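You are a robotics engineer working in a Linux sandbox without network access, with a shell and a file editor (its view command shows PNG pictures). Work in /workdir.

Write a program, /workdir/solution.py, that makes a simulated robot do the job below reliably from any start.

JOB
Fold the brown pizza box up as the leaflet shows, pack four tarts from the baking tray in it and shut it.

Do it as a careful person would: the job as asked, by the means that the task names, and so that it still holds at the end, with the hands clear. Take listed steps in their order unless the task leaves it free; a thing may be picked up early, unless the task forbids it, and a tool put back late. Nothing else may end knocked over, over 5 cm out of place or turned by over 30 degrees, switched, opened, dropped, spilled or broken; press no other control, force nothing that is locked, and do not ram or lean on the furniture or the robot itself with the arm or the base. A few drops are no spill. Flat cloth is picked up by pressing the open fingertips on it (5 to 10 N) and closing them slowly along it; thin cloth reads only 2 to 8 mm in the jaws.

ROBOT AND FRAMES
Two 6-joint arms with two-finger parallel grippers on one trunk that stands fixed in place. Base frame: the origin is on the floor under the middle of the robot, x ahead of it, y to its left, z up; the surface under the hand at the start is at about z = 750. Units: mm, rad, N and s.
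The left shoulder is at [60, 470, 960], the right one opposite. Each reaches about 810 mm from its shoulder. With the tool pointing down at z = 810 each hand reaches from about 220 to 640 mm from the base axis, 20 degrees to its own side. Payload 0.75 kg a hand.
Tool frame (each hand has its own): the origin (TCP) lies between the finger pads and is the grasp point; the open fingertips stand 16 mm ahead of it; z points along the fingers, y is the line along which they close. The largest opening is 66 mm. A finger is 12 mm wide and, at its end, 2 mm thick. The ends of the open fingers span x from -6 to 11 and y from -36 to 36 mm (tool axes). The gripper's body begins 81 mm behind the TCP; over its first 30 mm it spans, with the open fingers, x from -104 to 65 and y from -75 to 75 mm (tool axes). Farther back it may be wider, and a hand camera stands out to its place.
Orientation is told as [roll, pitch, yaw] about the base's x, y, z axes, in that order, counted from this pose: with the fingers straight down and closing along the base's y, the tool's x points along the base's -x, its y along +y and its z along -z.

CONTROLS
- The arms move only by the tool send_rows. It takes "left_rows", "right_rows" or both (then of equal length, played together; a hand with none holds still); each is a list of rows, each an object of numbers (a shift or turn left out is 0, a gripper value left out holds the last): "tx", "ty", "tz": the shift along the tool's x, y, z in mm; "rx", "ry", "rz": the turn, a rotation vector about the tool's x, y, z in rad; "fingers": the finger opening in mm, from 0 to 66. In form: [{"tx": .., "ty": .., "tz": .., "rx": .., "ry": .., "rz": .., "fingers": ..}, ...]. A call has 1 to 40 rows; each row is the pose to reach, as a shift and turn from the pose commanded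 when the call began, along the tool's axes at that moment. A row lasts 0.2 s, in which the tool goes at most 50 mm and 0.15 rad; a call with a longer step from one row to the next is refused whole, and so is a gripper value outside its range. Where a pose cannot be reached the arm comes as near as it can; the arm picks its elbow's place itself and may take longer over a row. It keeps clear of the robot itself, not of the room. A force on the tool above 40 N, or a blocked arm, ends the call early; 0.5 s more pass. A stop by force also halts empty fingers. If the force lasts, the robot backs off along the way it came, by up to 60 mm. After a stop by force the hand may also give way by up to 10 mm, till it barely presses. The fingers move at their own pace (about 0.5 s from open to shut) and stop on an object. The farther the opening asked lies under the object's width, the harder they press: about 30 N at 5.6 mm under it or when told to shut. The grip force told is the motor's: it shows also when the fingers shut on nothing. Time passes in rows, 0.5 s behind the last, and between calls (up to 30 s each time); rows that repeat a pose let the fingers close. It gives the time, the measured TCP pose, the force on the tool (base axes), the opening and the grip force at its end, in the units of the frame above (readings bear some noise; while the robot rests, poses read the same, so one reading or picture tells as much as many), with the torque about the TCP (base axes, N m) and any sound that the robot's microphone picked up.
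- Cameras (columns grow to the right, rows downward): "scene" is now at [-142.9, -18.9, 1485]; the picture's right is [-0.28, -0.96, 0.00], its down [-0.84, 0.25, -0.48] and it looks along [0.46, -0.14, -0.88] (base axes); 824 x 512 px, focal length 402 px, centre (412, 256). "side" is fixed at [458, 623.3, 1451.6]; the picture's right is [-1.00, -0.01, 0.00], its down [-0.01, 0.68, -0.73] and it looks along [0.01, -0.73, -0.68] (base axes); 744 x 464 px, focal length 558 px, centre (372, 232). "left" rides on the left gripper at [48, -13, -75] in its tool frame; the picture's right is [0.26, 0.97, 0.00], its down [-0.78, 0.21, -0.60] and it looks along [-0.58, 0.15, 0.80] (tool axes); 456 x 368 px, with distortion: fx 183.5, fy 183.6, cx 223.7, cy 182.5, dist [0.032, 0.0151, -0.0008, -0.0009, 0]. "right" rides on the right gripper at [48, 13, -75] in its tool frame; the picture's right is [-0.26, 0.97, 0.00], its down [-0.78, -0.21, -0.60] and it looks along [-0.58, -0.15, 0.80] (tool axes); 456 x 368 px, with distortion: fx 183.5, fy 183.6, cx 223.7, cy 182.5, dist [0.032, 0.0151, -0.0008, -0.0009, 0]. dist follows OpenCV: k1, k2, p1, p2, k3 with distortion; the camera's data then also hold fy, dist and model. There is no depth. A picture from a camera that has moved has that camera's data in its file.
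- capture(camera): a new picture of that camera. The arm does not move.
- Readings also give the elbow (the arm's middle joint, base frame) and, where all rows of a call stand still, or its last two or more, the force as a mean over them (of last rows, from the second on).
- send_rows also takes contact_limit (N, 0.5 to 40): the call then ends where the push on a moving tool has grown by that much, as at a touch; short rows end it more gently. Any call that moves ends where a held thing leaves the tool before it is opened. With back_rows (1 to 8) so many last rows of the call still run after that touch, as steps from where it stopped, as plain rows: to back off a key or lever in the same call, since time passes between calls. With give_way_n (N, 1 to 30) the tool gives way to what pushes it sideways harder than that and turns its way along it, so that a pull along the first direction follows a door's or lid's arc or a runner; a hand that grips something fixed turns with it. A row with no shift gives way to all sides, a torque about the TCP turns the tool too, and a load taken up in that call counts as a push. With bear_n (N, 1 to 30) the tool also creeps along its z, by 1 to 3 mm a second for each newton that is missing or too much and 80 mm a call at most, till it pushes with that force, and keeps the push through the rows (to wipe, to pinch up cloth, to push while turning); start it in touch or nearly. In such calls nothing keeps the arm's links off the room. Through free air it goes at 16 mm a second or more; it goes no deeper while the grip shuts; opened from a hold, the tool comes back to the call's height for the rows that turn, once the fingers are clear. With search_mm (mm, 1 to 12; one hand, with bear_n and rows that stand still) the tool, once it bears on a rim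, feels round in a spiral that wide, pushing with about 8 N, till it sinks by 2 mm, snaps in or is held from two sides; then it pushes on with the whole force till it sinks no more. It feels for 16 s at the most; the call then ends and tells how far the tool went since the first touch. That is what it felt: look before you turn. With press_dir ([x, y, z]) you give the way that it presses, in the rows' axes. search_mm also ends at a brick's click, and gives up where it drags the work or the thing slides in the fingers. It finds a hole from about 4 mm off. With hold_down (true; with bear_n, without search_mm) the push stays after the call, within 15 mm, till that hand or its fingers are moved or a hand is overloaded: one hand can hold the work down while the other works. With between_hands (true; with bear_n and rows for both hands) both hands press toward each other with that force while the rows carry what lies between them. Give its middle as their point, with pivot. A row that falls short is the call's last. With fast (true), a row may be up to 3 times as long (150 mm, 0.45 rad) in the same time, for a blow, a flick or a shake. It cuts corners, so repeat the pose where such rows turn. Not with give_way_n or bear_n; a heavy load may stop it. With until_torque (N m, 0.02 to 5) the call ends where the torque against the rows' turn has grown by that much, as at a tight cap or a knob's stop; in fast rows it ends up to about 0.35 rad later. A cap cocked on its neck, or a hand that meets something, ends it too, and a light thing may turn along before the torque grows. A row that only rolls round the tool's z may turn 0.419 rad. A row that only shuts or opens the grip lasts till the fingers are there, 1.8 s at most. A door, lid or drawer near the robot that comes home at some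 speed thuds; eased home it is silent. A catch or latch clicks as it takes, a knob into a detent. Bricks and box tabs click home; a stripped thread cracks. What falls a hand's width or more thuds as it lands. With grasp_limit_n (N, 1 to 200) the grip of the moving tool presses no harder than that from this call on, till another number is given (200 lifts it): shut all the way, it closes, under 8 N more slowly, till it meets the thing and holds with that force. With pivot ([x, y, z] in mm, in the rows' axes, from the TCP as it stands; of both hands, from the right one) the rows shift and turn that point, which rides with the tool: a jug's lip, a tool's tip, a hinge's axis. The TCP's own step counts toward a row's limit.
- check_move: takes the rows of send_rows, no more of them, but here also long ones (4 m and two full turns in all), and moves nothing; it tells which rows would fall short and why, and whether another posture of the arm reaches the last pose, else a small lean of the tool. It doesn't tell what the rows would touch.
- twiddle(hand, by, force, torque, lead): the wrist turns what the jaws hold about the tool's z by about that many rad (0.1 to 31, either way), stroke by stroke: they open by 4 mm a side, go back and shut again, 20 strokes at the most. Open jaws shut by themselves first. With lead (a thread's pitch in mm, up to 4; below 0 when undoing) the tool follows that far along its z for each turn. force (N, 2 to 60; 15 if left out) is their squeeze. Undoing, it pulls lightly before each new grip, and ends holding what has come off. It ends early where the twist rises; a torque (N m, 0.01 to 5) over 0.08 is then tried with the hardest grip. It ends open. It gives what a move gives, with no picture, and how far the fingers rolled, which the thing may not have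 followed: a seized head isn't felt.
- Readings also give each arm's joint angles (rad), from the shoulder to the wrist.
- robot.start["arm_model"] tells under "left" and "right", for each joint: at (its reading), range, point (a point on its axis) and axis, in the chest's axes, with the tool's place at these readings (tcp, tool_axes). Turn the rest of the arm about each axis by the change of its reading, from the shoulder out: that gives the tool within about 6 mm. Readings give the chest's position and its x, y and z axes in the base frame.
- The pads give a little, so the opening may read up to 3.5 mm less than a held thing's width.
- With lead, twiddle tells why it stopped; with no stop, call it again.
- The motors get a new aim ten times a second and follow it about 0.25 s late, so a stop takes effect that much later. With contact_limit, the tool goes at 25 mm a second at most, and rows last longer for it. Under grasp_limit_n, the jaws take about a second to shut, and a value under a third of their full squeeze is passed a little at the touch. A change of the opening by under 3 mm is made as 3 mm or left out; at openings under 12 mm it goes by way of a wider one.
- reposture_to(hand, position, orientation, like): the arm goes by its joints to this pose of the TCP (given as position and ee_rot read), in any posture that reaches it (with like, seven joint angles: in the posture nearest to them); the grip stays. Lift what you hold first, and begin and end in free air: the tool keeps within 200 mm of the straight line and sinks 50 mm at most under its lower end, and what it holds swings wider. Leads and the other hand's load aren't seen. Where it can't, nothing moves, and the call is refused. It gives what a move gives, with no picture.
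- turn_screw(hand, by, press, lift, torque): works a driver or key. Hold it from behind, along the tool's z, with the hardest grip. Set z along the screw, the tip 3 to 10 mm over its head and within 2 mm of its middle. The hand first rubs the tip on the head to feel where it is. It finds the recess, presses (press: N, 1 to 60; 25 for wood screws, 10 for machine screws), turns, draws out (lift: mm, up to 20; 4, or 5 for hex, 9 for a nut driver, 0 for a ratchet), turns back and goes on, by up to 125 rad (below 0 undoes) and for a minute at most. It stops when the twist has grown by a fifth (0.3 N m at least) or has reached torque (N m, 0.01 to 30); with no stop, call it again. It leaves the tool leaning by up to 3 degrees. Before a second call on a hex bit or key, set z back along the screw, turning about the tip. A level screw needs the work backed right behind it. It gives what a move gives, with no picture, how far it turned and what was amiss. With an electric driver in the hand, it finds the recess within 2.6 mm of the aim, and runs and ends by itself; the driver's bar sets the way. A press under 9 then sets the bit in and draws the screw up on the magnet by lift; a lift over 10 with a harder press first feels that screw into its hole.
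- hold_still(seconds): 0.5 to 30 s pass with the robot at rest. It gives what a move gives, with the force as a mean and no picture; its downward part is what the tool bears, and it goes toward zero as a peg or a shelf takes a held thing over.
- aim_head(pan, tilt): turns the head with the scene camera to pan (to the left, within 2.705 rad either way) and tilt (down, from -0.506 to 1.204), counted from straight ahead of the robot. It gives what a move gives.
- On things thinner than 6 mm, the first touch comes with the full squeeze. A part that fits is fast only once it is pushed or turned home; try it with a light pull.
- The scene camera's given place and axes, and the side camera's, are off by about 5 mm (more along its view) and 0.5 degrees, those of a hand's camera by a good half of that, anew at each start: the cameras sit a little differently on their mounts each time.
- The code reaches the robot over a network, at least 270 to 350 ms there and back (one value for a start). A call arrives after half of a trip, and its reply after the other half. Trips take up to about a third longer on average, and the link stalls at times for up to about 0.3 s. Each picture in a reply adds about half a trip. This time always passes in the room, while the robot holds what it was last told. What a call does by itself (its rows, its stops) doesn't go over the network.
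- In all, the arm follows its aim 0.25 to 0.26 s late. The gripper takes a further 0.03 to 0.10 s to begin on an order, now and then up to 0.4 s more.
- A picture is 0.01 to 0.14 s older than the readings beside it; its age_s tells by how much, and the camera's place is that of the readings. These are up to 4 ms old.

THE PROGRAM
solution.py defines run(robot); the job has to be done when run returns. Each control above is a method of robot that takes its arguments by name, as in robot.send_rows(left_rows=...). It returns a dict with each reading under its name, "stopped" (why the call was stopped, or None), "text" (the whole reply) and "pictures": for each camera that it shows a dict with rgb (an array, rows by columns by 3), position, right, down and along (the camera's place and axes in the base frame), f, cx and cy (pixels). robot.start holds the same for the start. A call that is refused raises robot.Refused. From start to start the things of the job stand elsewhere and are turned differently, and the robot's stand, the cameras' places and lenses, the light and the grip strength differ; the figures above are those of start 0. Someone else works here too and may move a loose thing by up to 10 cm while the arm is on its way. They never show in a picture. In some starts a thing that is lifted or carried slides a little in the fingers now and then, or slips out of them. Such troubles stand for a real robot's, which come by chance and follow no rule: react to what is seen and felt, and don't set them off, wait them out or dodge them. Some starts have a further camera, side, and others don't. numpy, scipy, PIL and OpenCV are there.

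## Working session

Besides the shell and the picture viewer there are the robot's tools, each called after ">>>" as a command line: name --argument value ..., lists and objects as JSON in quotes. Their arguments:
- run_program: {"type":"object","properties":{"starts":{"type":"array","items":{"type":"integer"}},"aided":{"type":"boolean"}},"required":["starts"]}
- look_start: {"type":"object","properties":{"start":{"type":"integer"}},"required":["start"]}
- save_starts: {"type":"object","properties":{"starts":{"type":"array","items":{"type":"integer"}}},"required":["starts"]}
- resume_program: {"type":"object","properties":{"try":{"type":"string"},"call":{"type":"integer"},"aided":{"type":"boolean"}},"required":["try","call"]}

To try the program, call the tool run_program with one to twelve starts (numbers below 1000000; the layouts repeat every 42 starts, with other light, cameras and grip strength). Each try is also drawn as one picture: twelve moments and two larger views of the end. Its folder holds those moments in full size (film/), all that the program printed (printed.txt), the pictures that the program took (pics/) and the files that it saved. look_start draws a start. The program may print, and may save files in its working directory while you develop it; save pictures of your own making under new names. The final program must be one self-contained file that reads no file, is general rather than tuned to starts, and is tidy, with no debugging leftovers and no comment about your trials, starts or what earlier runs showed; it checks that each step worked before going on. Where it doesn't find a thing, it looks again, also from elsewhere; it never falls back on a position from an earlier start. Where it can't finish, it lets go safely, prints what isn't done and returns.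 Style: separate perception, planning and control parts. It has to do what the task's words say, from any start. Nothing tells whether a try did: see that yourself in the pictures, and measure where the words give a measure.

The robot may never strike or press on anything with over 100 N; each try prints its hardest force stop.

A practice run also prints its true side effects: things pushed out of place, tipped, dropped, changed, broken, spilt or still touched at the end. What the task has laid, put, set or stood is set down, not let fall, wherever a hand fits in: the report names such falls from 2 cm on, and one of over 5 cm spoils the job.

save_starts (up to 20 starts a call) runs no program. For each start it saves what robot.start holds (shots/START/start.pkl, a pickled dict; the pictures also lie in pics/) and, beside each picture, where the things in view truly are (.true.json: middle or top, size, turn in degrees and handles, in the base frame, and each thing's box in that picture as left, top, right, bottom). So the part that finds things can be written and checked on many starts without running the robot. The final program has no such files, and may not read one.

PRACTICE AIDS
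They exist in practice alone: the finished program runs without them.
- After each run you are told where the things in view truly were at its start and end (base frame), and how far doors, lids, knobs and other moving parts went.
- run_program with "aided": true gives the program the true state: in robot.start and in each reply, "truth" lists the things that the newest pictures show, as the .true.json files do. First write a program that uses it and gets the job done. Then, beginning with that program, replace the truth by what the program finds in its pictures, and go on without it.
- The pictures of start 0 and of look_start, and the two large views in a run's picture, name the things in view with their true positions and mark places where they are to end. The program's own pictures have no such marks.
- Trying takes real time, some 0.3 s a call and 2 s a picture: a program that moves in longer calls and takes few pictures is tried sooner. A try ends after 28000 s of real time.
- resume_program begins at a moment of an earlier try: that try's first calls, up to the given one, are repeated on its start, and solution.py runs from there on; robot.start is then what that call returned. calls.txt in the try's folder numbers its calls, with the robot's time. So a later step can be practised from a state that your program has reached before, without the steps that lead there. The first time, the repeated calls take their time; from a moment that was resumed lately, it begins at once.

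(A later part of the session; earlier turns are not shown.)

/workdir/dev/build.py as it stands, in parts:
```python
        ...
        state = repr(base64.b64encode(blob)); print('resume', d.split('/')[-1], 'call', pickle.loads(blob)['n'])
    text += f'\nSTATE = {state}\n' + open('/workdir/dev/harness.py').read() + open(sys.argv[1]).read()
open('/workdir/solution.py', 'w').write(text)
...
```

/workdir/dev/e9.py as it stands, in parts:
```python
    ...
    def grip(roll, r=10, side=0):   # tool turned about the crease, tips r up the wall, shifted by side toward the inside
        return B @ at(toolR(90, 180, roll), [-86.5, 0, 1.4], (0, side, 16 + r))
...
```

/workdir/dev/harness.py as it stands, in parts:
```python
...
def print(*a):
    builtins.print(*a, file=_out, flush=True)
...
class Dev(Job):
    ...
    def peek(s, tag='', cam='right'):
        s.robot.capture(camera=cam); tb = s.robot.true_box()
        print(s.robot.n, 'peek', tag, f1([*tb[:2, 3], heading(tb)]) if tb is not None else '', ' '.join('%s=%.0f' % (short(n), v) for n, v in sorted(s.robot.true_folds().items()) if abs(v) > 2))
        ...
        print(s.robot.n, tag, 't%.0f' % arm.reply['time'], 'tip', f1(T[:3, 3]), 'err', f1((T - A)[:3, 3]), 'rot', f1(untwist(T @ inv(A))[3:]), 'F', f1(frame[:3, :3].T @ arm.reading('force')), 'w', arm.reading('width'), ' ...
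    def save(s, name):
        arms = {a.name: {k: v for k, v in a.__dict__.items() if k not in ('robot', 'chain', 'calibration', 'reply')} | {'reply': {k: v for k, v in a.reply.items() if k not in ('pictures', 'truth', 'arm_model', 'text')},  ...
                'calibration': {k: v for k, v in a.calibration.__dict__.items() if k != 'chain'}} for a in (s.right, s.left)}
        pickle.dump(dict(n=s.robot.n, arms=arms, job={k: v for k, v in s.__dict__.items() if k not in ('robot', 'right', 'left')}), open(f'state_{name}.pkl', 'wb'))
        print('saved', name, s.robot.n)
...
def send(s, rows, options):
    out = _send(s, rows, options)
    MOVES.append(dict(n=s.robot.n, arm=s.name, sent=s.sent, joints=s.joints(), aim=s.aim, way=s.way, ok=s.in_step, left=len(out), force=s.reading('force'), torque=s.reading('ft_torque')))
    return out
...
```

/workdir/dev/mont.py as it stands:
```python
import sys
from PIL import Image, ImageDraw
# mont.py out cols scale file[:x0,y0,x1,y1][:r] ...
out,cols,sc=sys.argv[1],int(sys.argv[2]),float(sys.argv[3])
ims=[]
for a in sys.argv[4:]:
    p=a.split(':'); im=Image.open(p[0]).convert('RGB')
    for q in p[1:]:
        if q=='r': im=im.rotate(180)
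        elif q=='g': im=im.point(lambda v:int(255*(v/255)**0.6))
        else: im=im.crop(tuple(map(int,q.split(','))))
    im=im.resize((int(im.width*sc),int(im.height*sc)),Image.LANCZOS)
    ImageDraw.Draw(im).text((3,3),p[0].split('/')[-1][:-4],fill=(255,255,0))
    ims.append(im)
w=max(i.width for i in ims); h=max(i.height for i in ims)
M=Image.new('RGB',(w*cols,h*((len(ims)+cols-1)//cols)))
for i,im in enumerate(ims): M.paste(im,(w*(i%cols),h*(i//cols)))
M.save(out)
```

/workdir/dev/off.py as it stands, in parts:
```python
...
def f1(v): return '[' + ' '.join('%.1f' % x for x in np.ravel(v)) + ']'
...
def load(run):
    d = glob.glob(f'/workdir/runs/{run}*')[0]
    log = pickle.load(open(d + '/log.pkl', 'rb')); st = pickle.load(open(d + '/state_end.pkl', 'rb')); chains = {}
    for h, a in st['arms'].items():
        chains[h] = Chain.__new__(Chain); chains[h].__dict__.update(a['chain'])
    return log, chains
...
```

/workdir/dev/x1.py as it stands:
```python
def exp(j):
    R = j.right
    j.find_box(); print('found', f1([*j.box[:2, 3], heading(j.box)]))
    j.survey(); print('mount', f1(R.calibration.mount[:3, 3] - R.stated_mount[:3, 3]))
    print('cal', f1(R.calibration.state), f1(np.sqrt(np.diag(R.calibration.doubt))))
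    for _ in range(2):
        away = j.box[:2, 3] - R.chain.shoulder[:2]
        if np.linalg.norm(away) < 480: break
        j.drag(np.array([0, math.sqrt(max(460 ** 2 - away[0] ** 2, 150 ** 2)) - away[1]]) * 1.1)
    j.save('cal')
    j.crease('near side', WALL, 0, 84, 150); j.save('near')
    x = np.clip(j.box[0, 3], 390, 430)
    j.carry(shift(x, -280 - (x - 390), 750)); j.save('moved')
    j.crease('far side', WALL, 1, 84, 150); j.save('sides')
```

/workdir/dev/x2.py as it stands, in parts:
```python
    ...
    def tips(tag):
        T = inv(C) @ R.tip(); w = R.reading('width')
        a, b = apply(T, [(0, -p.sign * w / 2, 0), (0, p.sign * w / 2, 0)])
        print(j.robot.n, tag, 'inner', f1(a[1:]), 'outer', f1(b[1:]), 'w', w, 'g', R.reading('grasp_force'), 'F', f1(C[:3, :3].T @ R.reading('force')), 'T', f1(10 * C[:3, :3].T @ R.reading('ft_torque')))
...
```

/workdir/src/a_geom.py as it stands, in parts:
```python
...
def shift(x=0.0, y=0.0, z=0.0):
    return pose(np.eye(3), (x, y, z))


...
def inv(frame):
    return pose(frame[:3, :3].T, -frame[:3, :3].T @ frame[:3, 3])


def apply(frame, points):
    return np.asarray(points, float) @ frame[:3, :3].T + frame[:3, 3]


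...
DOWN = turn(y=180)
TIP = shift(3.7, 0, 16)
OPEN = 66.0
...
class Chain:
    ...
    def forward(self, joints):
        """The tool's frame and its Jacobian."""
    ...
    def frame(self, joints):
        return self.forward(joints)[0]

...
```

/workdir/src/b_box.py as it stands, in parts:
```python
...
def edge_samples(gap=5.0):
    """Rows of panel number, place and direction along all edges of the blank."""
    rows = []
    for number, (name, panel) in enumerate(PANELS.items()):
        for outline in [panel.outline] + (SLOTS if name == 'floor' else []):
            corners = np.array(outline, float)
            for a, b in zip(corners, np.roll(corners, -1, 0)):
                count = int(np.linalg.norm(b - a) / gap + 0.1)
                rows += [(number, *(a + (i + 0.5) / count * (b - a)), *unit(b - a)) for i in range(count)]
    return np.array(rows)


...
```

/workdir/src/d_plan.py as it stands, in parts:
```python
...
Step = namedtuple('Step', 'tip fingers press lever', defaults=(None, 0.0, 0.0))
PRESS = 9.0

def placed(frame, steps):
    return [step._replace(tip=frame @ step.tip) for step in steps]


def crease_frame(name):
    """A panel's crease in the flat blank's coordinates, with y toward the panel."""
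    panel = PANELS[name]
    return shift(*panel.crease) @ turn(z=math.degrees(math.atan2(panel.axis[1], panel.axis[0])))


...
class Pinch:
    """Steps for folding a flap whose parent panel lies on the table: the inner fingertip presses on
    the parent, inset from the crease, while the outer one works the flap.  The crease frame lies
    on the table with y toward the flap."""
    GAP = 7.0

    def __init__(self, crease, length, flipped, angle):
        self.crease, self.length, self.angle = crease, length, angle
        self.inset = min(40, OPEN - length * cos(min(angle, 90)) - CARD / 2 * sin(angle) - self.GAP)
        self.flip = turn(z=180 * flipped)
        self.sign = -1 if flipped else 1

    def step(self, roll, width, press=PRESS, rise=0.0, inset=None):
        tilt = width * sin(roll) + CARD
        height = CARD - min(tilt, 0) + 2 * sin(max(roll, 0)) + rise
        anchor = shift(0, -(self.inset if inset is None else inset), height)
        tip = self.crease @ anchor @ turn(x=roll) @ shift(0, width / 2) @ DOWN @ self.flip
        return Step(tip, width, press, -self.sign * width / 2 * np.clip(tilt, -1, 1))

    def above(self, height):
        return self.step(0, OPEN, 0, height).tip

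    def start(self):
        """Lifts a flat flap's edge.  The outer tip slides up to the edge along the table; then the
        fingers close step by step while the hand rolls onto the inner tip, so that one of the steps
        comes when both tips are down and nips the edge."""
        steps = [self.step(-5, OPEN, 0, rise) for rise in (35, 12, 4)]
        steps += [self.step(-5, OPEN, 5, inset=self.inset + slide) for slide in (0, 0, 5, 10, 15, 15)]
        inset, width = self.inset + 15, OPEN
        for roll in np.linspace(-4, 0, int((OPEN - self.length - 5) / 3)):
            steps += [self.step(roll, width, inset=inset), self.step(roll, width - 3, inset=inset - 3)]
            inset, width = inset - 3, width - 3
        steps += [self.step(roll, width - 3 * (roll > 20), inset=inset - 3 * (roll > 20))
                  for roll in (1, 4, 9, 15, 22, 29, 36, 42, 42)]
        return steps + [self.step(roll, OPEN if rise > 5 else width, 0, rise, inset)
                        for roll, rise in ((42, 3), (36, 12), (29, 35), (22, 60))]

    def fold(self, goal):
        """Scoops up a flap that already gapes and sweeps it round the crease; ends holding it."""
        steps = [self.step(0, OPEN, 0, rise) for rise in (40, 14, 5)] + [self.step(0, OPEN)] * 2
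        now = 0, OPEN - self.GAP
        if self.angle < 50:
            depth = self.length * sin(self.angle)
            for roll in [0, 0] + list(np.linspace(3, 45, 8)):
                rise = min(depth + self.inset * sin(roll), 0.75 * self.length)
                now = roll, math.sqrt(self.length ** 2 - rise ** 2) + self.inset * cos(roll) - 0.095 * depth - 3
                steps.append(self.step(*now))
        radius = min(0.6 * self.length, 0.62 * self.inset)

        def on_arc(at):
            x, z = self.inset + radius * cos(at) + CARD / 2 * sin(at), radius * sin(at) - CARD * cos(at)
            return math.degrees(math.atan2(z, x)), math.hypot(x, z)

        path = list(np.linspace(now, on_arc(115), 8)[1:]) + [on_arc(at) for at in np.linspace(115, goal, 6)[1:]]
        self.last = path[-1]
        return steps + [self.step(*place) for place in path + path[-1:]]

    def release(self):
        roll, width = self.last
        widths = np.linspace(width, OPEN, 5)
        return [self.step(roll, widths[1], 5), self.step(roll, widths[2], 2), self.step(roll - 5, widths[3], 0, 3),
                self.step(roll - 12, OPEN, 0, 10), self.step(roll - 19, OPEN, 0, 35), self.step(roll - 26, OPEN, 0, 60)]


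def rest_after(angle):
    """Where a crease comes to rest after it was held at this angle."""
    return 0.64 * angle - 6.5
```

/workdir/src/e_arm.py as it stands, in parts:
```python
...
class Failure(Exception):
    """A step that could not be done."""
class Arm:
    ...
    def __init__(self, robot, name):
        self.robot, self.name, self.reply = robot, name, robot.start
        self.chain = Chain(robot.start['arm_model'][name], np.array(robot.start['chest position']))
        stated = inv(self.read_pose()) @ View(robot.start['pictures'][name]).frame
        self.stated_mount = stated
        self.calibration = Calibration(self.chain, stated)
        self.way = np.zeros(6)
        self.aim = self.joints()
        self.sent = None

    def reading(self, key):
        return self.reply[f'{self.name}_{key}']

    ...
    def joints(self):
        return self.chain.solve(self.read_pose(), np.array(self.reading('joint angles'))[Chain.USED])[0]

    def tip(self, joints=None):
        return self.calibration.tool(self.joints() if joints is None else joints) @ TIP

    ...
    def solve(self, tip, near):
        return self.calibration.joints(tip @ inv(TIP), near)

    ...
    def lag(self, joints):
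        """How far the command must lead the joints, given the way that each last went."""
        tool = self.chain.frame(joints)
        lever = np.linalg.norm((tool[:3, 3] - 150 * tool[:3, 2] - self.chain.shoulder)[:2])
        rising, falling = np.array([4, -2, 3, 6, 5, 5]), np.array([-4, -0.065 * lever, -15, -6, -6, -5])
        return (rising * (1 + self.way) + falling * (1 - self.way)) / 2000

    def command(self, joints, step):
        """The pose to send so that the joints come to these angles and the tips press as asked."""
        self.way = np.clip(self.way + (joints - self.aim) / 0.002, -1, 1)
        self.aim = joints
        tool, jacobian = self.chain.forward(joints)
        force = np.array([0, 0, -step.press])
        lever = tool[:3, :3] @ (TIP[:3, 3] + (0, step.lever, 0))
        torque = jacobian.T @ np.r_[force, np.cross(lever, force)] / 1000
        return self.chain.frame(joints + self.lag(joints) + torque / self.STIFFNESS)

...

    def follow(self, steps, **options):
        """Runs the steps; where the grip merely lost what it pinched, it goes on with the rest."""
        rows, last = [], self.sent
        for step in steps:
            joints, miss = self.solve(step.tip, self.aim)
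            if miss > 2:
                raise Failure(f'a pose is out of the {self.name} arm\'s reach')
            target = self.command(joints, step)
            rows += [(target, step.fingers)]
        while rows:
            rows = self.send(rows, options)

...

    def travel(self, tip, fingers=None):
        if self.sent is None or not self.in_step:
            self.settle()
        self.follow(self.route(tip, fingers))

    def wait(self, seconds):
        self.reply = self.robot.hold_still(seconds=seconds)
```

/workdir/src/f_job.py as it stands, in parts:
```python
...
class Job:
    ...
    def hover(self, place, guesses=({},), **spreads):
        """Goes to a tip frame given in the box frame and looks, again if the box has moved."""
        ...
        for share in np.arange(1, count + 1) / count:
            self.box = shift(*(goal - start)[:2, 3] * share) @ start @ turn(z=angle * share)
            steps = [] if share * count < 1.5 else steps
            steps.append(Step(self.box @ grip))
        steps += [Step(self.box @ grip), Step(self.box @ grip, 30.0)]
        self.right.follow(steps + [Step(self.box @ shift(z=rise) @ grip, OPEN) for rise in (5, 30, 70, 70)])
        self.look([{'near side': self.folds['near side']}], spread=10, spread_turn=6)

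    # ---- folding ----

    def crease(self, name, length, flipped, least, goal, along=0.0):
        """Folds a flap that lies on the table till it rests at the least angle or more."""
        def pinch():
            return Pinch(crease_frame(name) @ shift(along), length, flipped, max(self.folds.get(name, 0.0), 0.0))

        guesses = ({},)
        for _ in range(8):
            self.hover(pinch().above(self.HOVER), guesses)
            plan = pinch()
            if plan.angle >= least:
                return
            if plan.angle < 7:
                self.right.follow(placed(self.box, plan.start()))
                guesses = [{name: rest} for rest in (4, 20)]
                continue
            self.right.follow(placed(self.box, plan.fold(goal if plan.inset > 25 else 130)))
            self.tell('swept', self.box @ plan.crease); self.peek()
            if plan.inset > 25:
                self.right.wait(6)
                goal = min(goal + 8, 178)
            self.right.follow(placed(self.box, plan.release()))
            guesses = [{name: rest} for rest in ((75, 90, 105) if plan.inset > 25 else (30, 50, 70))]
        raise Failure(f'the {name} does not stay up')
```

>>> resume_program --try "013_start5" --call 7 --aided true

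```text
start 5: the program ran to its end; ended at 31 s after 20 calls; force stops 0; side effects: tart box is still touched; picture: runs/014_start5/film.png
truly, at the start (base frame, mm): brown pizza box middle [415.0, -205.0, 751.0], turned 157.0 degrees; tart middle [436.0, 130.0, 764.0], turned -126.0 degrees; brown pizza box inside top [414.0, -206.0, 753.0], turned 157.0 degrees; tart middle [427.0, 47.0, 764.0], turned -176.0 degrees; tart middle [511.0, 38.0, 764.0], turned 84.0 degrees; tart middle [519.0, 122.0, 764.0], turned 134.0 degrees; brown pizza box right side middle [313.0, -161.0, 751.0], turned to -0.0 degrees (shut 90.0, open 0.0); brown pizza box right front ear middle [360.0, -53.0, 751.0], turned to -0.0 degrees (shut 90.0, open 0.0); brown pizza box right back ear middle [268.0, -267.0, 751.0], turned to 0.0 degrees (shut 90.0, open 0.0); brown pizza box front wall middle [461.0, -98.0, 751.0], turned to -0.0 degrees (shut 90.0, open 0.0); brown pizza box back wall middle [369.0, -311.0, 751.0], turned to -0.0 degrees (shut 90.0, open 0.0); baking tray middle [473.0, 84.0, 754.0], turned 84.0 degrees; brown pizza box wall top middle [471.0, -73.0, 751.0], turned to -0.0 degrees (shut 90.0, open 0.0); brown pizza box inner wall middle [482.0, -48.0, 751.0], turned to 0.0 degrees (shut 90.0, open 0.0); brown pizza box left side middle [517.0, -248.0, 751.0], turned to -0.0 degrees (shut 90.0, open 0.0); brown pizza box right lid wing middle [232.0, -376.0, 751.0], turned to 0.0 degrees (shut 90.0, open 0.0)
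truly, at the end (base frame, mm): brown pizza box middle [418.0, -205.0, 751.0], turned 156.0 degrees; tart middle [436.0, 130.0, 764.0], turned -126.0 degrees; brown pizza box inside top [417.0, -207.0, 753.0], turned 156.0 degrees; tart middle [427.0, 47.0, 764.0], turned -176.0 degrees; tart middle [511.0, 38.0, 764.0], turned 84.0 degrees; tart middle [519.0, 122.0, 764.0], turned 134.0 degrees; brown pizza box right side middle [316.0, -161.0, 752.0], turned to 0.2 degrees (shut 90.0, open 0.0); brown pizza box right front ear middle [363.0, -54.0, 752.0], turned to 0.0 degrees (shut 90.0, open 0.0); brown pizza box right back ear middle [270.0, -267.0, 752.0], turned to 0.1 degrees (shut 90.0, open 0.0); brown pizza box front wall middle [464.0, -99.0, 752.0], turned to 0.0 degrees (shut 90.0, open 0.0); brown pizza box back wall middle [371.0, -311.0, 751.0], turned to 0.1 degrees (shut 90.0, open 0.0); brown pizza box wall top middle [475.0, -74.0, 752.0], turned to -0.0 degrees (shut 90.0, open 0.0); brown pizza box inner wall middle [486.0, -50.0, 752.0], turned to -0.0 degrees (shut 90.0, open 0.0); brown pizza box left side middle [519.0, -250.0, 752.0], turned to 0.0 degrees (shut 90.0, open 0.0); brown pizza box right lid wing middle [233.0, -375.0, 751.0], turned to 0.0 degrees (shut 90.0, open 0.0); brown pizza box left front ear middle [566.0, -142.0, 752.0], turned to -0.0 degrees (shut 90.0, open 0.0)
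truly, parts that move: brown pizza box right side turns from 90 (shut) to 0 (open) degrees: -0 at the start, -0 to 0.2 on the way, 0.2 at the end; brown pizza box right front ear turns from 90 (shut) to 0 (open) degrees: -0 at the start, -0 to -0 on the way, 0 at the end; brown pizza box right back ear turns from 90 (shut) to 0 (open) degrees: 0 at the start, 0 to 0.1 on the way, 0.1 at the end; brown pizza box front wall turns from 90 (shut) to 0 (open) degrees: -0 at the start, -0 to -0 on the way, 0 at the end; brown pizza box back wall turns from 90 (shut) to 0 (open) degrees: -0 at the start, -0 to 0.1 on the way, 0.1 at the end; brown pizza box wall top turns from 90 (shut) to 0 (open) degrees: -0 at the start, -0 to -0 on the way, -0 at the end; brown pizza box inner wall turns from 90 (shut) to 0 (open) degrees: 0 at the start, 0 to 0 on the way, -0 at the end; brown pizza box left side turns from 90 (shut) to 0 (open) degrees: -0 at the start, -0 to -0 on the way, 0 at the end
```

```bash
cd /workdir && grep -v peek runs/014_start5/out.txt; ls runs/014_start5/pics | grep png | tr '\n' ' '; f=($(ls runs/014_start5/pics/*_right.png | tail -9)); python3 dev/mont.py v/m.png 3 2.2 $(for x in ${f[@]}; do echo $x:110,90,350,220:g; done)
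```

```text
9 look 91/3 box [418.7 -216.1 749.9 -24.8] tilt [0.0 -0.0] true [415.0 -205.0 -23.0] 
10 5 inner [-7.5 6.8] outer [58.2 1.0] w 65.9 g 0.0 F [-3.4 1.4 18.8] T [7.0 1.5 1.0]
12 9 inner [-8.4 5.9] outer [57.2 0.8] w 66.0 g 0.2 F [-10.3 10.3 17.7] T [6.5 0.3 3.0]
14 11 inner [-6.8 4.5] outer [57.4 0.8] w 64.4 g 3.3 F [-9.1 6.9 20.7] T [7.5 1.2 3.6]
16 13 inner [-4.3 3.3] outer [57.1 0.8] w 61.5 g 3.1 F [-7.2 7.2 18.4] T [2.7 1.0 2.9]
18 15 inner [-6.6 3.2] outer [50.2 2.3] w 56.8 g 0.1 F [-1.4 2.9 15.7] T [-4.8 0.1 0.6]
20 17 inner [-7.0 3.4] outer [46.3 3.6] w 53.3 g 0.0 F [-2.3 3.3 15.7] T [-4.9 0.8 0.5]
22 18 inner [-7.1 3.3] outer [45.8 4.3] w 52.9 g 0.1 F [-5.5 4.7 17.4] T [-5.0 0.7 -0.1]
24 19 inner [-7.6 3.6] outer [45.1 7.4] w 52.8 g 0.1 F [-5.7 4.0 17.1] T [-4.9 0.3 0.0]
26 20 inner [-8.1 4.0] outer [43.7 12.3] w 52.5 g 0.1 F [-5.4 4.4 17.1] T [-4.0 0.6 -0.5]
saved end 27
real 18 s
009_right.png 012_right.png 014_right.png 016_right.png 019_right.png 021_right.png 023_right.png 025_right.png 028_right.png 030_right.png 032_right.png 
```

View /workdir/v/m.png

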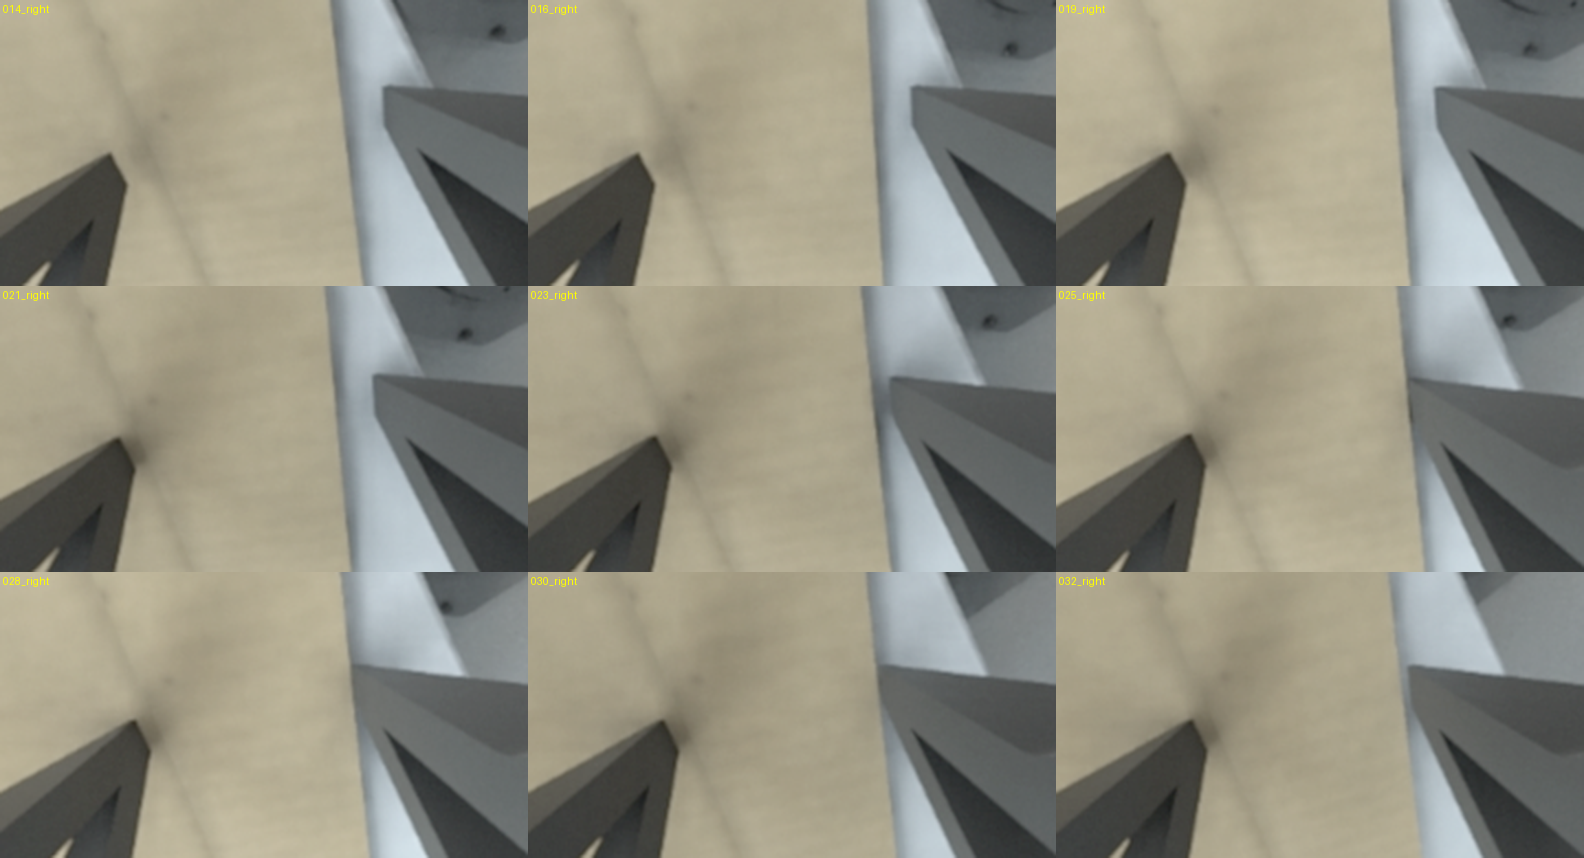

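```bash
cd /workdir && python3 - <<'EOF'
exec(open('/workdir/dev/off.py').read())
for run in ('014_start5','012_start0'):
    log, ch = load(run); c = ch['right']
    for m in log['moves'][:22]:
        q = m['joints']; qc, _ = c.solve(m['sent'], q); T, J = c.forward(q)
        tau = -(J[:3].T @ np.array(m['force']) / 1000 + J[3:].T @ np.array(m['torque']))
        print(m['n'], 'cmd-q', f1(1000 * (qc - q)), 'aim-q', f1(1000 * (m['aim'] - q)), 'way', ''.join('+' if w > .5 else '-' if w < -.5 else '0' for w in m['way']), 'tau', f1(tau), 'Fz', m['force'][2])
EOF
```

```text
8 cmd-q [-3.4 -29.1 0.0 -4.8 1.3 -0.1] aim-q [-7.4 -2.9 -3.0 1.2 7.3 -5.1] way +-+--+ tau [0.2 0.2 1.2 0.0 0.6 0.0] Fz -0.3
10 cmd-q [-4.4 12.8 -2.7 -6.1 -5.3 12.3] aim-q [-8.4 7.5 -9.9 1.9 1.2 7.5] way +++--+ tau [-0.3 6.6 2.0 -0.4 -1.0 0.1] Fz 18.8
12 cmd-q [-44.4 9.5 -16.7 -10.7 -9.8 26.5] aim-q [-40.4 4.2 -6.0 -10.1 -14.3 31.7] way -+-0+- tau [-3.3 4.6 -1.9 -1.2 -2.7 0.3] Fz 17.7
14 cmd-q [-34.9 8.5 0.5 -10.3 -21.5 31.3] aim-q [-38.0 1.4 -0.7 -11.6 -22.8 27.2] way ++0+++ tau [-2.2 6.1 -0.6 -0.8 -2.5 0.4] Fz 20.7
16 cmd-q [-36.3 11.0 -4.5 2.5 -14.4 17.2] aim-q [-39.4 4.5 -6.2 -1.9 -16.4 13.0] way ++0+++ tau [-2.4 5.6 -0.1 -0.7 -2.1 0.3] Fz 18.4
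18 cmd-q [-20.4 6.4 2.3 0.6 -5.8 1.0] aim-q [-23.5 1.3 0.2 -6.5 -8.9 -3.3] way +00+++ tau [-1.0 6.1 2.4 -0.1 -0.4 0.1] Fz 15.7
20 cmd-q [-13.1 5.6 5.3 4.2 -5.1 1.2] aim-q [-16.1 0.1 2.9 -2.5 -7.6 -2.7] way +00+0+ tau [-1.1 5.9 2.0 -0.1 -0.6 0.1] Fz 15.7
22 cmd-q [-20.2 11.0 -3.1 5.8 -2.1 -11.8] aim-q [-16.2 -0.8 3.8 -0.5 -7.3 -7.0] way -+-++- tau [-1.3 6.0 0.9 -0.2 -1.3 -0.0] Fz 17.4
24 cmd-q [-19.2 11.1 -2.3 5.8 -3.3 -16.0] aim-q [-15.2 -0.7 4.5 0.9 -8.0 -11.1] way -+-++- tau [-1.0 5.9 0.9 -0.2 -1.3 0.0] Fz 17.1
26 cmd-q [-16.5 11.6 -2.9 1.5 -3.0 -12.3] aim-q [-12.5 -0.3 4.0 -1.2 -6.7 -7.3] way -+-++- tau [-1.1 5.9 0.9 -0.4 -1.6 -0.0] Fz 17.1
2 cmd-q [-2.9 -4.6 3.8 0.4 -8.6 -5.2] aim-q [1.1 -2.6 0.8 6.4 -2.6 -0.2] way -++--- tau [-0.4 0.5 0.4 -0.1 0.0 0.1] Fz 1.3
4 cmd-q [6.1 -12.6 -1.3 -1.5 -6.3 3.5] aim-q [2.1 1.9 -4.3 -7.5 -0.3 -1.5] way +-++-+ tau [0.1 -0.1 0.8 -0.0 0.3 0.1] Fz -0.8
6 cmd-q [5.3 -5.3 -8.0 -7.8 0.4 7.4] aim-q [1.3 -3.3 7.0 -1.8 -4.6 2.4] way ++--++ tau [0.2 -0.1 -0.8 -0.1 -0.5 -0.0] Fz 0.2
8 cmd-q [-1.7 -7.5 0.1 3.9 2.9 -3.8] aim-q [2.3 -5.4 -2.9 -2.0 -2.0 1.2] way -++++- tau [0.0 0.6 0.6 -0.2 0.2 -0.0] Fz 1.1
10 cmd-q [3.6 -33.9 1.8 -2.3 -6.2 1.8] aim-q [-0.4 -3.3 -1.2 3.7 -0.2 -3.2] way +-+--+ tau [0.3 0.1 0.9 0.0 0.6 -0.0] Fz -0.4
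12 cmd-q [-1.3 -31.0 -12.5 3.6 2.8 -5.1] aim-q [2.7 -3.3 2.5 4.5 -2.2 -0.1] way ---0+- tau [-0.0 -0.7 -0.2 0.1 0.3 0.0] Fz -2.2
14 cmd-q [0.4 -3.4 -1.2 -4.7 -3.4 0.6] aim-q [-3.6 -1.3 -4.2 1.3 2.5 -4.4] way +++--+ tau [0.2 0.2 0.2 -0.0 0.1 -0.0] Fz 0.5
16 cmd-q [-5.2 7.6 -10.1 -8.6 -11.7 -9.8] aim-q [-1.2 -4.1 -0.9 0.2 -4.0 -3.3] way -+-++- tau [-0.6 4.9 -0.2 -0.8 -2.8 -0.1] Fz 14.8
18 cmd-q [5.0 -30.2 2.1 -1.2 -6.8 5.8] aim-q [1.0 -1.7 -0.9 4.8 -0.8 0.8] way +-+--+ tau [0.4 -0.4 0.9 0.0 0.7 0.0] Fz -1.8
19 cmd-q [5.0 -29.5 3.4 -5.4 -8.3 7.5] aim-q [1.0 -2.7 0.4 0.6 -2.3 2.5] way +-+--+ tau [0.2 -0.2 0.9 0.0 0.6 -0.0] Fz -1.2
21 cmd-q [-9.7 9.5 -12.1 -11.0 -10.0 -10.0] aim-q [-5.7 -2.3 -2.9 -2.1 -2.2 -3.6] way -+-++- tau [-0.5 5.1 0.1 -0.7 -2.7 -0.2] Fz 14.9
23 cmd-q [0.8 -30.8 -0.1 -12.1 -2.0 5.4] aim-q [-3.2 -2.1 -3.1 -6.1 4.0 0.4] way +-+--+ tau [0.0 0.1 1.2 -0.3 0.7 -0.0] Fz -0.8
24 cmd-q [-0.0 -29.4 2.2 -4.1 -7.3 0.2] aim-q [-4.0 -2.5 -0.8 1.9 -1.3 -4.8] way +-+--+ tau [0.2 -0.1 1.2 0.1 0.8 -0.0] Fz -1.4
26 cmd-q [-13.4 11.9 -10.4 -5.2 -10.8 -4.6] aim-q [-9.4 -0.1 -1.3 3.8 -3.0 1.9] way -+-++- tau [-0.8 5.7 0.3 -0.8 -2.8 -0.1] Fz 16.1
28 cmd-q [0.6 -33.0 2.5 -9.2 -6.6 7.1] aim-q [-3.4 -4.0 -0.5 -3.2 -0.6 2.1] way +-+--+ tau [0.2 -0.3 1.1 -0.1 0.9 -0.0] Fz -1.7
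29 cmd-q [0.9 -31.3 1.4 -5.0 -6.4 2.6] aim-q [-3.1 -4.0 -1.6 1.0 -0.4 -2.4] way +-+--+ tau [0.2 0.1 1.3 0.0 0.8 -0.0] Fz -0.9
31 cmd-q [-15.2 8.8 -7.0 -14.0 -19.3 -10.4] aim-q [-11.2 -3.5 2.0 -3.1 -11.2 -3.3] way -+-++- tau [-1.5 5.9 0.2 -1.3 -3.2 -0.1] Fz 17.0
34 cmd-q [4.8 -33.0 -1.9 -5.4 0.3 6.1] aim-q [0.8 -4.3 -4.9 0.6 6.3 1.1] way +-+--+ tau [-0.0 -0.1 1.3 -0.2 0.8 -0.0] Fz -1.4
35 cmd-q [0.8 -33.4 2.4 -1.7 -2.4 2.9] aim-q [-3.2 -5.5 -0.6 4.3 3.6 -2.1] way +-+--+ tau [0.2 0.0 1.2 0.1 0.7 0.0] Fz -0.8
37 cmd-q [3.7 -34.2 -4.2 -6.7 -3.1 8.1] aim-q [-0.3 -6.0 10.8 -0.7 -8.1 3.1] way +---++ tau [0.0 -0.6 -0.3 -0.0 0.1 0.0] Fz -1.5
39 cmd-q [1.5 -4.0 -2.0 -1.0 -1.6 5.4] aim-q [3.7 -2.0 -5.0 5.0 4.4 0.4] way -++--+ tau [0.3 3.6 2.3 0.4 0.1 -0.0] Fz 8.1
40 cmd-q [2.2 -20.4 -15.0 4.0 5.5 0.5] aim-q [6.2 -1.4 -0.0 -2.0 0.5 5.5] way ---++- tau [0.1 -0.6 -0.4 0.0 0.1 0.0] Fz -2.4
```

```bash
cd /workdir && python3 - <<'EOF'
p='/workdir/src/e_arm.py'; s=open(p).read()
s=s.replace("np.array([4, -2, 3, 6, 5, 5]), np.array([-4, -0.065 * lever, -15, -6, -6, -5])","np.array([3, -5, 1, 4, 3, 5]), np.array([-3, -0.072 * lever, -11, -5, -5, -5])")
s=s.replace("""        self.aim = self.joints()
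        self.sent = None
""","""        self.aim = self.joints()
        self.trim = np.zeros(6)
        self.sent = None
""")
s=s.replace("return self.chain.frame(joints + self.lag(joints) + torque / self.STIFFNESS)","return self.chain.frame(joints + self.trim + self.lag(joints) + torque / self.STIFFNESS)")
s=s.replace("""    def follow(self, steps, **options):""","""    def true_up(self):
        \"\"\"In free air, adds to the next commands what the joints fell short by.\"\"\"
        short = np.clip(self.aim - self.joints(), -0.015, 0.015)
        self.way = np.clip(self.way + short / 0.002 * (self.way * short > 0), -1, 1)
        self.trim = self.trim + short

    def load(self):
        \"\"\"The upward force on the fingertips, and where it acts along the tool's y.\"\"\"
        axes, force = self.tip()[:3, :3], np.array(self.reading('force'))
        torque = np.array(self.reading('ft_torque')) * 1000 - np.cross(axes @ TIP[:3, 3], force)
        return force[2], -torque @ axes[:, 0] / max(force[2], 3)

    def follow(self, steps, **options):""")
s=s.replace("""    def travel(self, tip, fingers=None):
""","""    def travel(self, tip, fingers=None):
        self.trim = np.zeros(6)
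""")
s=s.replace("        rows, last = [], self.sent\n        for step in steps:","        rows = []\n        for step in steps:")
open(p,'w').write(s)

p='/workdir/src/d_plan.py'; s=open(p).read()
a=s.index("    def start(self):"); b=s.index("    def fold(self, goal):")
s=s[:a]+'''    def near(self, roll):
        return [self.step(roll, OPEN, 0, rise) for rise in (40, 18, 9, 7)]

    def land(self, roll):
        return [self.step(roll, OPEN, 0, rise) for rise in (4, 2, 0.5)] + [self.step(roll, OPEN)] * 2

    def lift(self, roll, width):
        """With the flat flap's edge nipped, rolls about the inner fingertip, which carries the edge up."""
        steps = []
        for now in (roll + 1.5, 3, 8, 14, 21, 28, 35, 42, 42):
            closer = 3 * (now > 10) + 3 * (now > 30 and width > self.length + 8)
            steps.append(self.step(now, width - closer))
        self.last = 42, steps[-1].fingers
        return steps

'''+s[b:]
s=s.replace("steps = [self.step(0, OPEN, 0, rise) for rise in (40, 14, 5)] + [self.step(0, OPEN)] * 2\n","steps = self.land(0)\n")
a=s.index("    def release(self):"); b=s.index("def rest_after")
s=s[:a]+'''    def release(self):
        roll, width = self.last
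        steps = [self.step(roll, width, 0, rise) for rise in (1, 5)]
        for share in np.linspace(0, 1, 5)[1:]:
            steps.append(self.step(roll * (1 - 0.4 * share), width + (OPEN - width) * share, 0, 6 + 6 * share))
        return steps + [self.step(0.45 * roll, OPEN, 0, 35), self.step(0.3 * roll, OPEN, 0, 60)]


'''+s[b:]
s=s.replace("GAP = 7.0","GAP = 6.0").replace("PRESS = 9.0","PRESS = 8.0")
open(p,'w').write(s)

p='/workdir/src/f_job.py'; s=open(p).read()
s=s[:s.index('    # ---- folding ----')]+'''    # ---- folding ----

    def nip(self, plan):
        """Lifts a flat flap's edge: rocks the hand till both fingertips bear, then closes and rolls."""
        arm, roll, rising = self.right, -3.2, False
        arm.follow(placed(self.box, plan.near(roll)))
        arm.true_up()
        arm.follow(placed(self.box, plan.land(roll)))
        for _ in range(9):
            inward = -plan.sign * arm.load()[1] / (OPEN / 2)
            self.tips(plan, 'rock %.1f in %.2f' % (roll, inward))
            if inward > -0.3 and (rising or inward < 0.6):
                break
            rising = inward <= -0.3
            roll += 0.6 if rising else -1.2
            arm.follow(placed(self.box, [plan.step(roll, OPEN)] * 2))
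        inset = -apply(inv(self.box @ plan.crease) @ arm.tip(), (0, -plan.sign * OPEN / 2, 0))[1]
        count = max(round((OPEN - plan.length - inset + 3.5) / 3), 2)
        width = OPEN - 3 * count
        arm.grip([OPEN - 3 * (n + 1) for n in range(count)] + [width])
        self.tips(plan, 'nip')
        plan.inset = -apply(inv(self.box @ plan.crease) @ arm.tip(), (0, -plan.sign * width / 2, 0))[1]
        arm.follow(placed(self.box, plan.lift(roll, width)))
        self.tips(plan, 'lift'); self.peek()
        arm.follow(placed(self.box, plan.release()))

    def crease(self, name, length, flipped, least, goal, along=0.0):
        """Folds a flap that lies on the table till it rests at the least angle or more."""
        def pinch():
            return Pinch(crease_frame(name) @ shift(along), length, flipped, max(self.folds.get(name, 0.0), 0.0))

        arm, guesses = self.right, ({},)
        for _ in range(8):
            self.hover(pinch().above(self.HOVER), guesses)
            plan = pinch()
            if plan.angle >= least:
                return
            if plan.angle < 7:
                self.nip(plan)
                guesses = [{name: rest} for rest in (4, 20)]
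                continue
            arm.follow(placed(self.box, plan.near(0)))
            arm.true_up()
            arm.follow(placed(self.box, plan.fold(goal if plan.inset > 25 else 130)))
            self.tips(plan, 'swept'); self.peek()
            if plan.inset > 25:
                arm.wait(6)
                goal = min(goal + 8, 178)
            arm.follow(placed(self.box, plan.release()))
            guesses = [{name: rest} for rest in ((75, 90, 105) if plan.inset > 25 else (30, 50, 70))]
        raise Failure(f'the {name} does not stay up')
'''
open(p,'w').write(s)
p='/workdir/src/e_arm.py'; s=open(p).read()
s=s.replace("""    def wait(self, seconds):""","""    def grip(self, widths, **options):
        rows = [(self.sent, width) for width in widths]
        while rows:
            rows = self.send(rows, options)

    def wait(self, seconds):""")
open(p,'w').write(s)
p='/workdir/dev/harness.py'; s=open(p).read()
s=s.replace("    def save(s, name):","""    def tips(s, p, tag):
        R = s.right; C = s.box @ p.crease; T = inv(C) @ R.tip(); w = R.reading('width')
        a, b = apply(T, [(0, -p.sign * w / 2, 0), (0, p.sign * w / 2, 0)])
        print(s.robot.n, tag, 'inner', f1(a[1:]), '/%.0f' % p.inset, 'outer', f1(b[1:]), 'w', w, 'g', R.reading('grasp_force'), 'F', f1(C[:3, :3].T @ R.reading('force')))
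    def save(s, name):""")
open(p,'w').write(s)
EOF
python3 - <<'EOF'
import numpy as np
# sign check of load(): tool DOWN (x=-X, y=+Y, z=-Z); upward force at +y lever l: torque = l*y x F z = l*F X  -> torque@toolx = -l F  => lever = -torque@x/F
print('ok')
EOF
python3 dev/build.py dev/x1.py && python3 dev/dry.py 0 | tail -3
```

```text
ok
18:11
saved end 64
real 1 s
sim time 125.00000000000075
```

>>> run_program --starts '[0,2,5]' --aided true

```text
start 0: the program ran to its end; ended at 141 s after 65 calls; force stops 0; side effects: none; picture: runs/015_start0/film.png
truly, at the start (base frame, mm): brown pizza box middle [438.0, -149.0, 751.0], turned 156.0 degrees; tart middle [501.0, 224.0, 764.0], turned 87.0 degrees; brown pizza box inside top [438.0, -150.0, 753.0], turned 156.0 degrees; tart middle [564.0, 124.0, 764.0], turned 37.0 degrees; tart middle [583.0, 206.0, 764.0], turned 137.0 degrees; tart middle [482.0, 143.0, 764.0], turned -13.0 degrees; baking tray middle [532.0, 174.0, 754.0], turned -13.0 degrees; brown pizza box right front ear middle [385.0, 3.0, 751.0], turned to -0.0 degrees (shut 90.0, open 0.0); brown pizza box right side middle [337.0, -104.0, 751.0], turned to 0.0 degrees (shut 90.0, open 0.0); red towel middle [416.0, 440.0, 771.0], its own corners [[446.0, 491.0, 751.0], [460.0, 377.0, 751.0], [414.0, 402.0, 787.0], [389.0, 546.0, 751.0]], 27% lying open; brown pizza box right back ear middle [291.0, -209.0, 751.0], turned to 0.0 degrees (shut 90.0, open 0.0); brown pizza box inner wall middle [508.0, 7.0, 751.0], turned to 0.0 degrees (shut 90.0, open 0.0); brown pizza box wall top middle [497.0, -18.0, 751.0], turned to -0.0 degrees (shut 90.0, open 0.0); brown pizza box front wall middle [486.0, -43.0, 751.0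], turned to -0.0 degrees (shut 90.0, open 0.0); brown pizza box back wall middle [391.0, -255.0, 751.0], turned to -0.0 degrees (shut 90.0, open 0.0); brown pizza box right lid wing middle [253.0, -317.0, 751.0], turned to 0.0 degrees (shut 90.0, open 0.0)
truly, at the end (base frame, mm): brown pizza box middle [511.0, -230.0, 752.0], turned 154.0 degrees; tart middle [501.0, 224.0, 764.0], turned 87.0 degrees; brown pizza box inside top [510.0, -231.0, 753.0], turned 154.0 degrees; tart middle [564.0, 124.0, 764.0], turned 37.0 degrees; tart middle [583.0, 206.0, 764.0], turned 137.0 degrees; tart middle [482.0, 143.0, 764.0], turned -13.0 degrees; brown pizza box right side middle [413.0, -182.0, 759.0], turned to 18.0 degrees (shut 90.0, open 0.0); brown pizza box right front ear middle [465.0, -76.0, 759.0], turned to 0.3 degrees (shut 90.0, open 0.0); brown pizza box right back ear middle [362.0, -285.0, 759.0], turned to 0.3 degrees (shut 90.0, open 0.0); brown pizza box front wall middle [562.0, -126.0, 752.0], turned to 0.4 degrees (shut 90.0, open 0.0); brown pizza box back wall middle [460.0, -334.0, 751.0], turned to -0.0 degrees (shut 90.0, open 0.0); brown pizza box wall top middle [574.0, -101.0, 752.0], turned to -0.0 degrees (shut 90.0, open 0.0); brown pizza box inner wall middle [586.0, -77.0, 752.0], turned to 0.0 degrees (shut 90.0, open 0.0); brown pizza box right lid wing middle [320.0, -392.0, 752.0], turned to 1.4 degrees (shut 90.0, open 0.0); brown pizza box left side middle [611.0, -278.0, 752.0], turned to 0.4 degrees (shut 90.0, open 0.0); brown pizza box lid middle [412.0, -433.0, 751.0], turned to 0.0 degrees (shut 90.0, open 0.0)
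truly, parts that move: brown pizza box right front ear turns from 90 (shut) to 0 (open) degrees: -0 at the start, -0 to 0.3 on the way, 0.3 at the end; brown pizza box right side turns from 90 (shut) to 0 (open) degrees: 0 at the start, 0 to 76.4 on the way, 18 at the end; brown pizza box right back ear turns from 90 (shut) to 0 (open) degrees: 0 at the start, 0 to 0.3 on the way, 0.3 at the end; brown pizza box inner wall turns from 90 (shut) to 0 (open) degrees: 0 at the start, 0 to 0 on the way, 0 at the end; brown pizza box wall top turns from 90 (shut) to 0 (open) degrees: -0 at the start, -0 to -0 on the way, -0 at the end; brown pizza box front wall turns from 90 (shut) to 0 (open) degrees: -0 at the start, -0 to 1.5 on the way, 0.4 at the end; brown pizza box back wall turns from 90 (shut) to 0 (open) degrees: -0 at the start, -0 to 2.7 on the way, -0 at the end; brown pizza box right lid wing turns from 90 (shut) to 0 (open) degrees: 0 at the start, 0 to 1.4 on the way, 1.4 at the end
FAILURE the near side does not stay up

start 2: the program ran to its end; ended at 125 s after 64 calls; force stops 0; side effects: none; picture: runs/015_start2/film.png
truly, at the start (base frame, mm): brown pizza box middle [375.0, -146.0, 751.0], turned 164.0 degrees; tart middle [459.0, 284.0, 764.0], turned 160.0 degrees; brown pizza box inside top [374.0, -148.0, 753.0], turned 164.0 degrees; tart middle [390.0, 187.0, 764.0], turned 10.0 degrees; tart middle [376.0, 270.0, 764.0], turned 110.0 degrees; tart middle [473.0, 201.0, 764.0], turned 60.0 degrees; brown pizza box right side middle [268.0, -115.0, 751.0], turned to 0.0 degrees (shut 90.0, open 0.0); brown pizza box front wall middle [407.0, -35.0, 751.0], turned to -0.0 degrees (shut 90.0, open 0.0); brown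 pizza box right front ear middle [301.0, -2.0, 751.0], turned to -0.0 degrees (shut 90.0, open 0.0); brown pizza box wall top middle [415.0, -9.0, 751.0], turned to -0.0 degrees (shut 90.0, open 0.0); brown pizza box inner wall middle [422.0, 17.0, 751.0], turned to 0.0 degrees (shut 90.0, open 0.0); brown pizza box back wall middle [342.0, -257.0, 751.0], turned to -0.0 degrees (shut 90.0, open 0.0); brown pizza box left side middle [481.0, -177.0, 751.0], turned to 0.0 degrees (shut 90.0, open 0.0); brown pizza box right back ear middle [236.0, -226.0, 751.0], turned to 0.0 degrees (shut 90.0, open 0.0); brown pizza box left front ear middle [514.0, -64.0, 751.0], turned to -0.0 degrees (shut 90.0, open 0.0); baking tray middle [424.0, 236.0, 754.0], turned 10.0 degrees
truly, at the end (base frame, mm): brown pizza box middle [447.0, -138.0, 752.0], turned 161.0 degrees; tart middle [459.0, 284.0, 764.0], turned 160.0 degrees; brown pizza box inside top [447.0, -140.0, 753.0], turned 161.0 degrees; tart middle [390.0, 187.0, 764.0], turned 10.0 degrees; tart middle [376.0, 270.0, 764.0], turned 110.0 degrees; tart middle [473.0, 201.0, 764.0], turned 60.0 degrees; brown pizza box right side middle [348.0, -104.0, 767.0], turned to 40.7 degrees (shut 90.0, open 0.0); brown pizza box right front ear middle [387.0, 7.0, 767.0], turned to -0.0 degrees (shut 90.0, open 0.0); brown pizza box right back ear middle [311.0, -212.0, 767.0], turned to 0.0 degrees (shut 90.0, open 0.0); brown pizza box front wall middle [486.0, -29.0, 752.0], turned to 0.4 degrees (shut 90.0, open 0.0); brown pizza box back wall middle [409.0, -247.0, 752.0], turned to -0.0 degrees (shut 90.0, open 0.0); brown pizza box wall top middle [495.0, -3.0, 752.0], turned to -0.1 degrees (shut 90.0, open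 0.0); brown pizza box inner wall middle [503.0, 23.0, 752.0], turned to -0.1 degrees (shut 90.0, open 0.0); brown pizza box right lid wing middle [277.0, -322.0, 752.0], turned to 0.1 degrees (shut 90.0, open 0.0); brown pizza box left side middle [552.0, -175.0, 752.0], turned to 0.5 degrees (shut 90.0, open 0.0); brown pizza box lid middle [373.0, -352.0, 751.0], turned to 0.0 degrees (shut 90.0, open 0.0)
truly, parts that move: brown pizza box right side turns from 90 (shut) to 0 (open) degrees: 0 at the start, 0 to 77.4 on the way, 40.7 at the end; brown pizza box front wall turns from 90 (shut) to 0 (open) degrees: -0 at the start, -0 to 0.6 on the way, 0.4 at the end; brown pizza box right front ear turns from 90 (shut) to 0 (open) degrees: -0 at the start, -0 to -0 on the way, -0 at the end; brown pizza box wall top turns from 90 (shut) to 0 (open) degrees: -0 at the start, -0.1 to -0 on the way, -0.1 at the end; brown pizza box inner wall turns from 90 (shut) to 0 (open) degrees: 0 at the start, -0.1 to 0 on the way, -0.1 at the end; brown pizza box back wall turns from 90 (shut) to 0 (open) degrees: -0 at the start, -0 to 0.2 on the way, -0 at the end; brown pizza box left side turns from 90 (shut) to 0 (open) degrees: 0 at the start, 0 to 0.5 on the way, 0.5 at the end; brown pizza box right back ear turns from 90 (shut) to 0 (open) degrees: 0 at the start, 0 to 0 on the way, 0 at the end
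FAILURE the near side does not stay up

start 5: the program ran to its end; ended at 120 s after 59 calls; force stops 0; side effects: none; picture: runs/015_start5/film.png
truly, at the start (base frame, mm): brown pizza box middle [415.0, -205.0, 751.0], turned 157.0 degrees; tart middle [436.0, 130.0, 764.0], turned -126.0 degrees; brown pizza box inside top [414.0, -206.0, 753.0], turned 157.0 degrees; tart middle [427.0, 47.0, 764.0], turned -176.0 degrees; tart middle [511.0, 38.0, 764.0], turned 84.0 degrees; tart middle [519.0, 122.0, 764.0], turned 134.0 degrees; brown pizza box right side middle [313.0, -161.0, 751.0], turned to -0.0 degrees (shut 90.0, open 0.0); brown pizza box right front ear middle [360.0, -53.0, 751.0], turned to -0.0 degrees (shut 90.0, open 0.0); brown pizza box right back ear middle [268.0, -267.0, 751.0], turned to 0.0 degrees (shut 90.0, open 0.0); brown pizza box front wall middle [461.0, -98.0, 751.0], turned to -0.0 degrees (shut 90.0, open 0.0); brown pizza box back wall middle [369.0, -311.0, 751.0], turned to -0.0 degrees (shut 90.0, open 0.0); baking tray middle [473.0, 84.0, 754.0], turned 84.0 degrees; brown pizza box wall top middle [471.0, -73.0, 751.0], turned to -0.0 degrees (shut 90.0, open 0.0); brown pizza box inner wall middle [482.0, -48.0, 751.0], turned to 0.0 degrees (shut 90.0, open 0.0); brown pizza box left side middle [517.0, -248.0, 751.0], turned to -0.0 degrees (shut 90.0, open 0.0); brown pizza box right lid wing middle [232.0, -376.0, 751.0], turned to 0.0 degrees (shut 90.0, open 0.0)
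truly, at the end (base frame, mm): brown pizza box middle [497.0, -213.0, 752.0], turned 158.0 degrees; tart middle [436.0, 130.0, 764.0], turned -126.0 degrees; brown pizza box inside top [496.0, -215.0, 753.0], turned 158.0 degrees; tart middle [427.0, 47.0, 764.0], turned -176.0 degrees; tart middle [511.0, 38.0, 764.0], turned 84.0 degrees; tart middle [519.0, 122.0, 764.0], turned 134.0 degrees; brown pizza box right side middle [394.0, -172.0, 757.0], turned to 12.8 degrees (shut 90.0, open 0.0); brown pizza box right front ear middle [438.0, -64.0, 757.0], turned to 0.5 degrees (shut 90.0, open 0.0); brown pizza box right back ear middle [352.0, -280.0, 757.0], turned to 0.9 degrees (shut 90.0, open 0.0); brown pizza box front wall middle [540.0, -106.0, 752.0], turned to 0.1 degrees (shut 90.0, open 0.0); brown pizza box back wall middle [454.0, -321.0, 752.0], turned to -0.0 degrees (shut 90.0, open 0.0); brown pizza box wall top middle [550.0, -80.0, 752.0], turned to -0.1 degrees (shut 90.0, open 0.0); brown pizza box inner wall middle [560.0, -55.0, 752.0], turned to -0.1 degrees (shut 90.0, open 0.0); brown pizza box right lid wing middle [318.0, -389.0, 752.0], turned to 0.6 degrees (shut 90.0, open 0.0); baking tray middle [473.0, 84.0, 754.0], turned 84.0 degrees; brown pizza box left side middle [599.0, -255.0, 752.0], turned to -0.1 degrees (shut 90.0, open 0.0)
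truly, parts that move: brown pizza box right side turns from 90 (shut) to 0 (open) degrees: -0 at the start, -0 to 77.5 on the way, 12.8 at the end; brown pizza box right front ear turns from 90 (shut) to 0 (open) degrees: -0 at the start, -0 to 0.5 on the way, 0.5 at the end; brown pizza box right back ear turns from 90 (shut) to 0 (open) degrees: 0 at the start, 0 to 0.9 on the way, 0.9 at the end; brown pizza box front wall turns from 90 (shut) to 0 (open) degrees: -0 at the start, -0 to 0.5 on the way, 0.1 at the end; brown pizza box back wall turns from 90 (shut) to 0 (open) degrees: -0 at the start, -0 to 0.4 on the way, -0 at the end; brown pizza box wall top turns from 90 (shut) to 0 (open) degrees: -0 at the start, -0.1 to -0 on the way, -0.1 at the end; brown pizza box inner wall turns from 90 (shut) to 0 (open) degrees: 0 at the start, -0.1 to 0 on the way, -0.1 at the end; brown pizza box left side turns from 90 (shut) to 0 (open) degrees: -0 at the start, -0.1 to 0.4 on the way, -0.1 at the end
FAILURE the near side does not stay up
```

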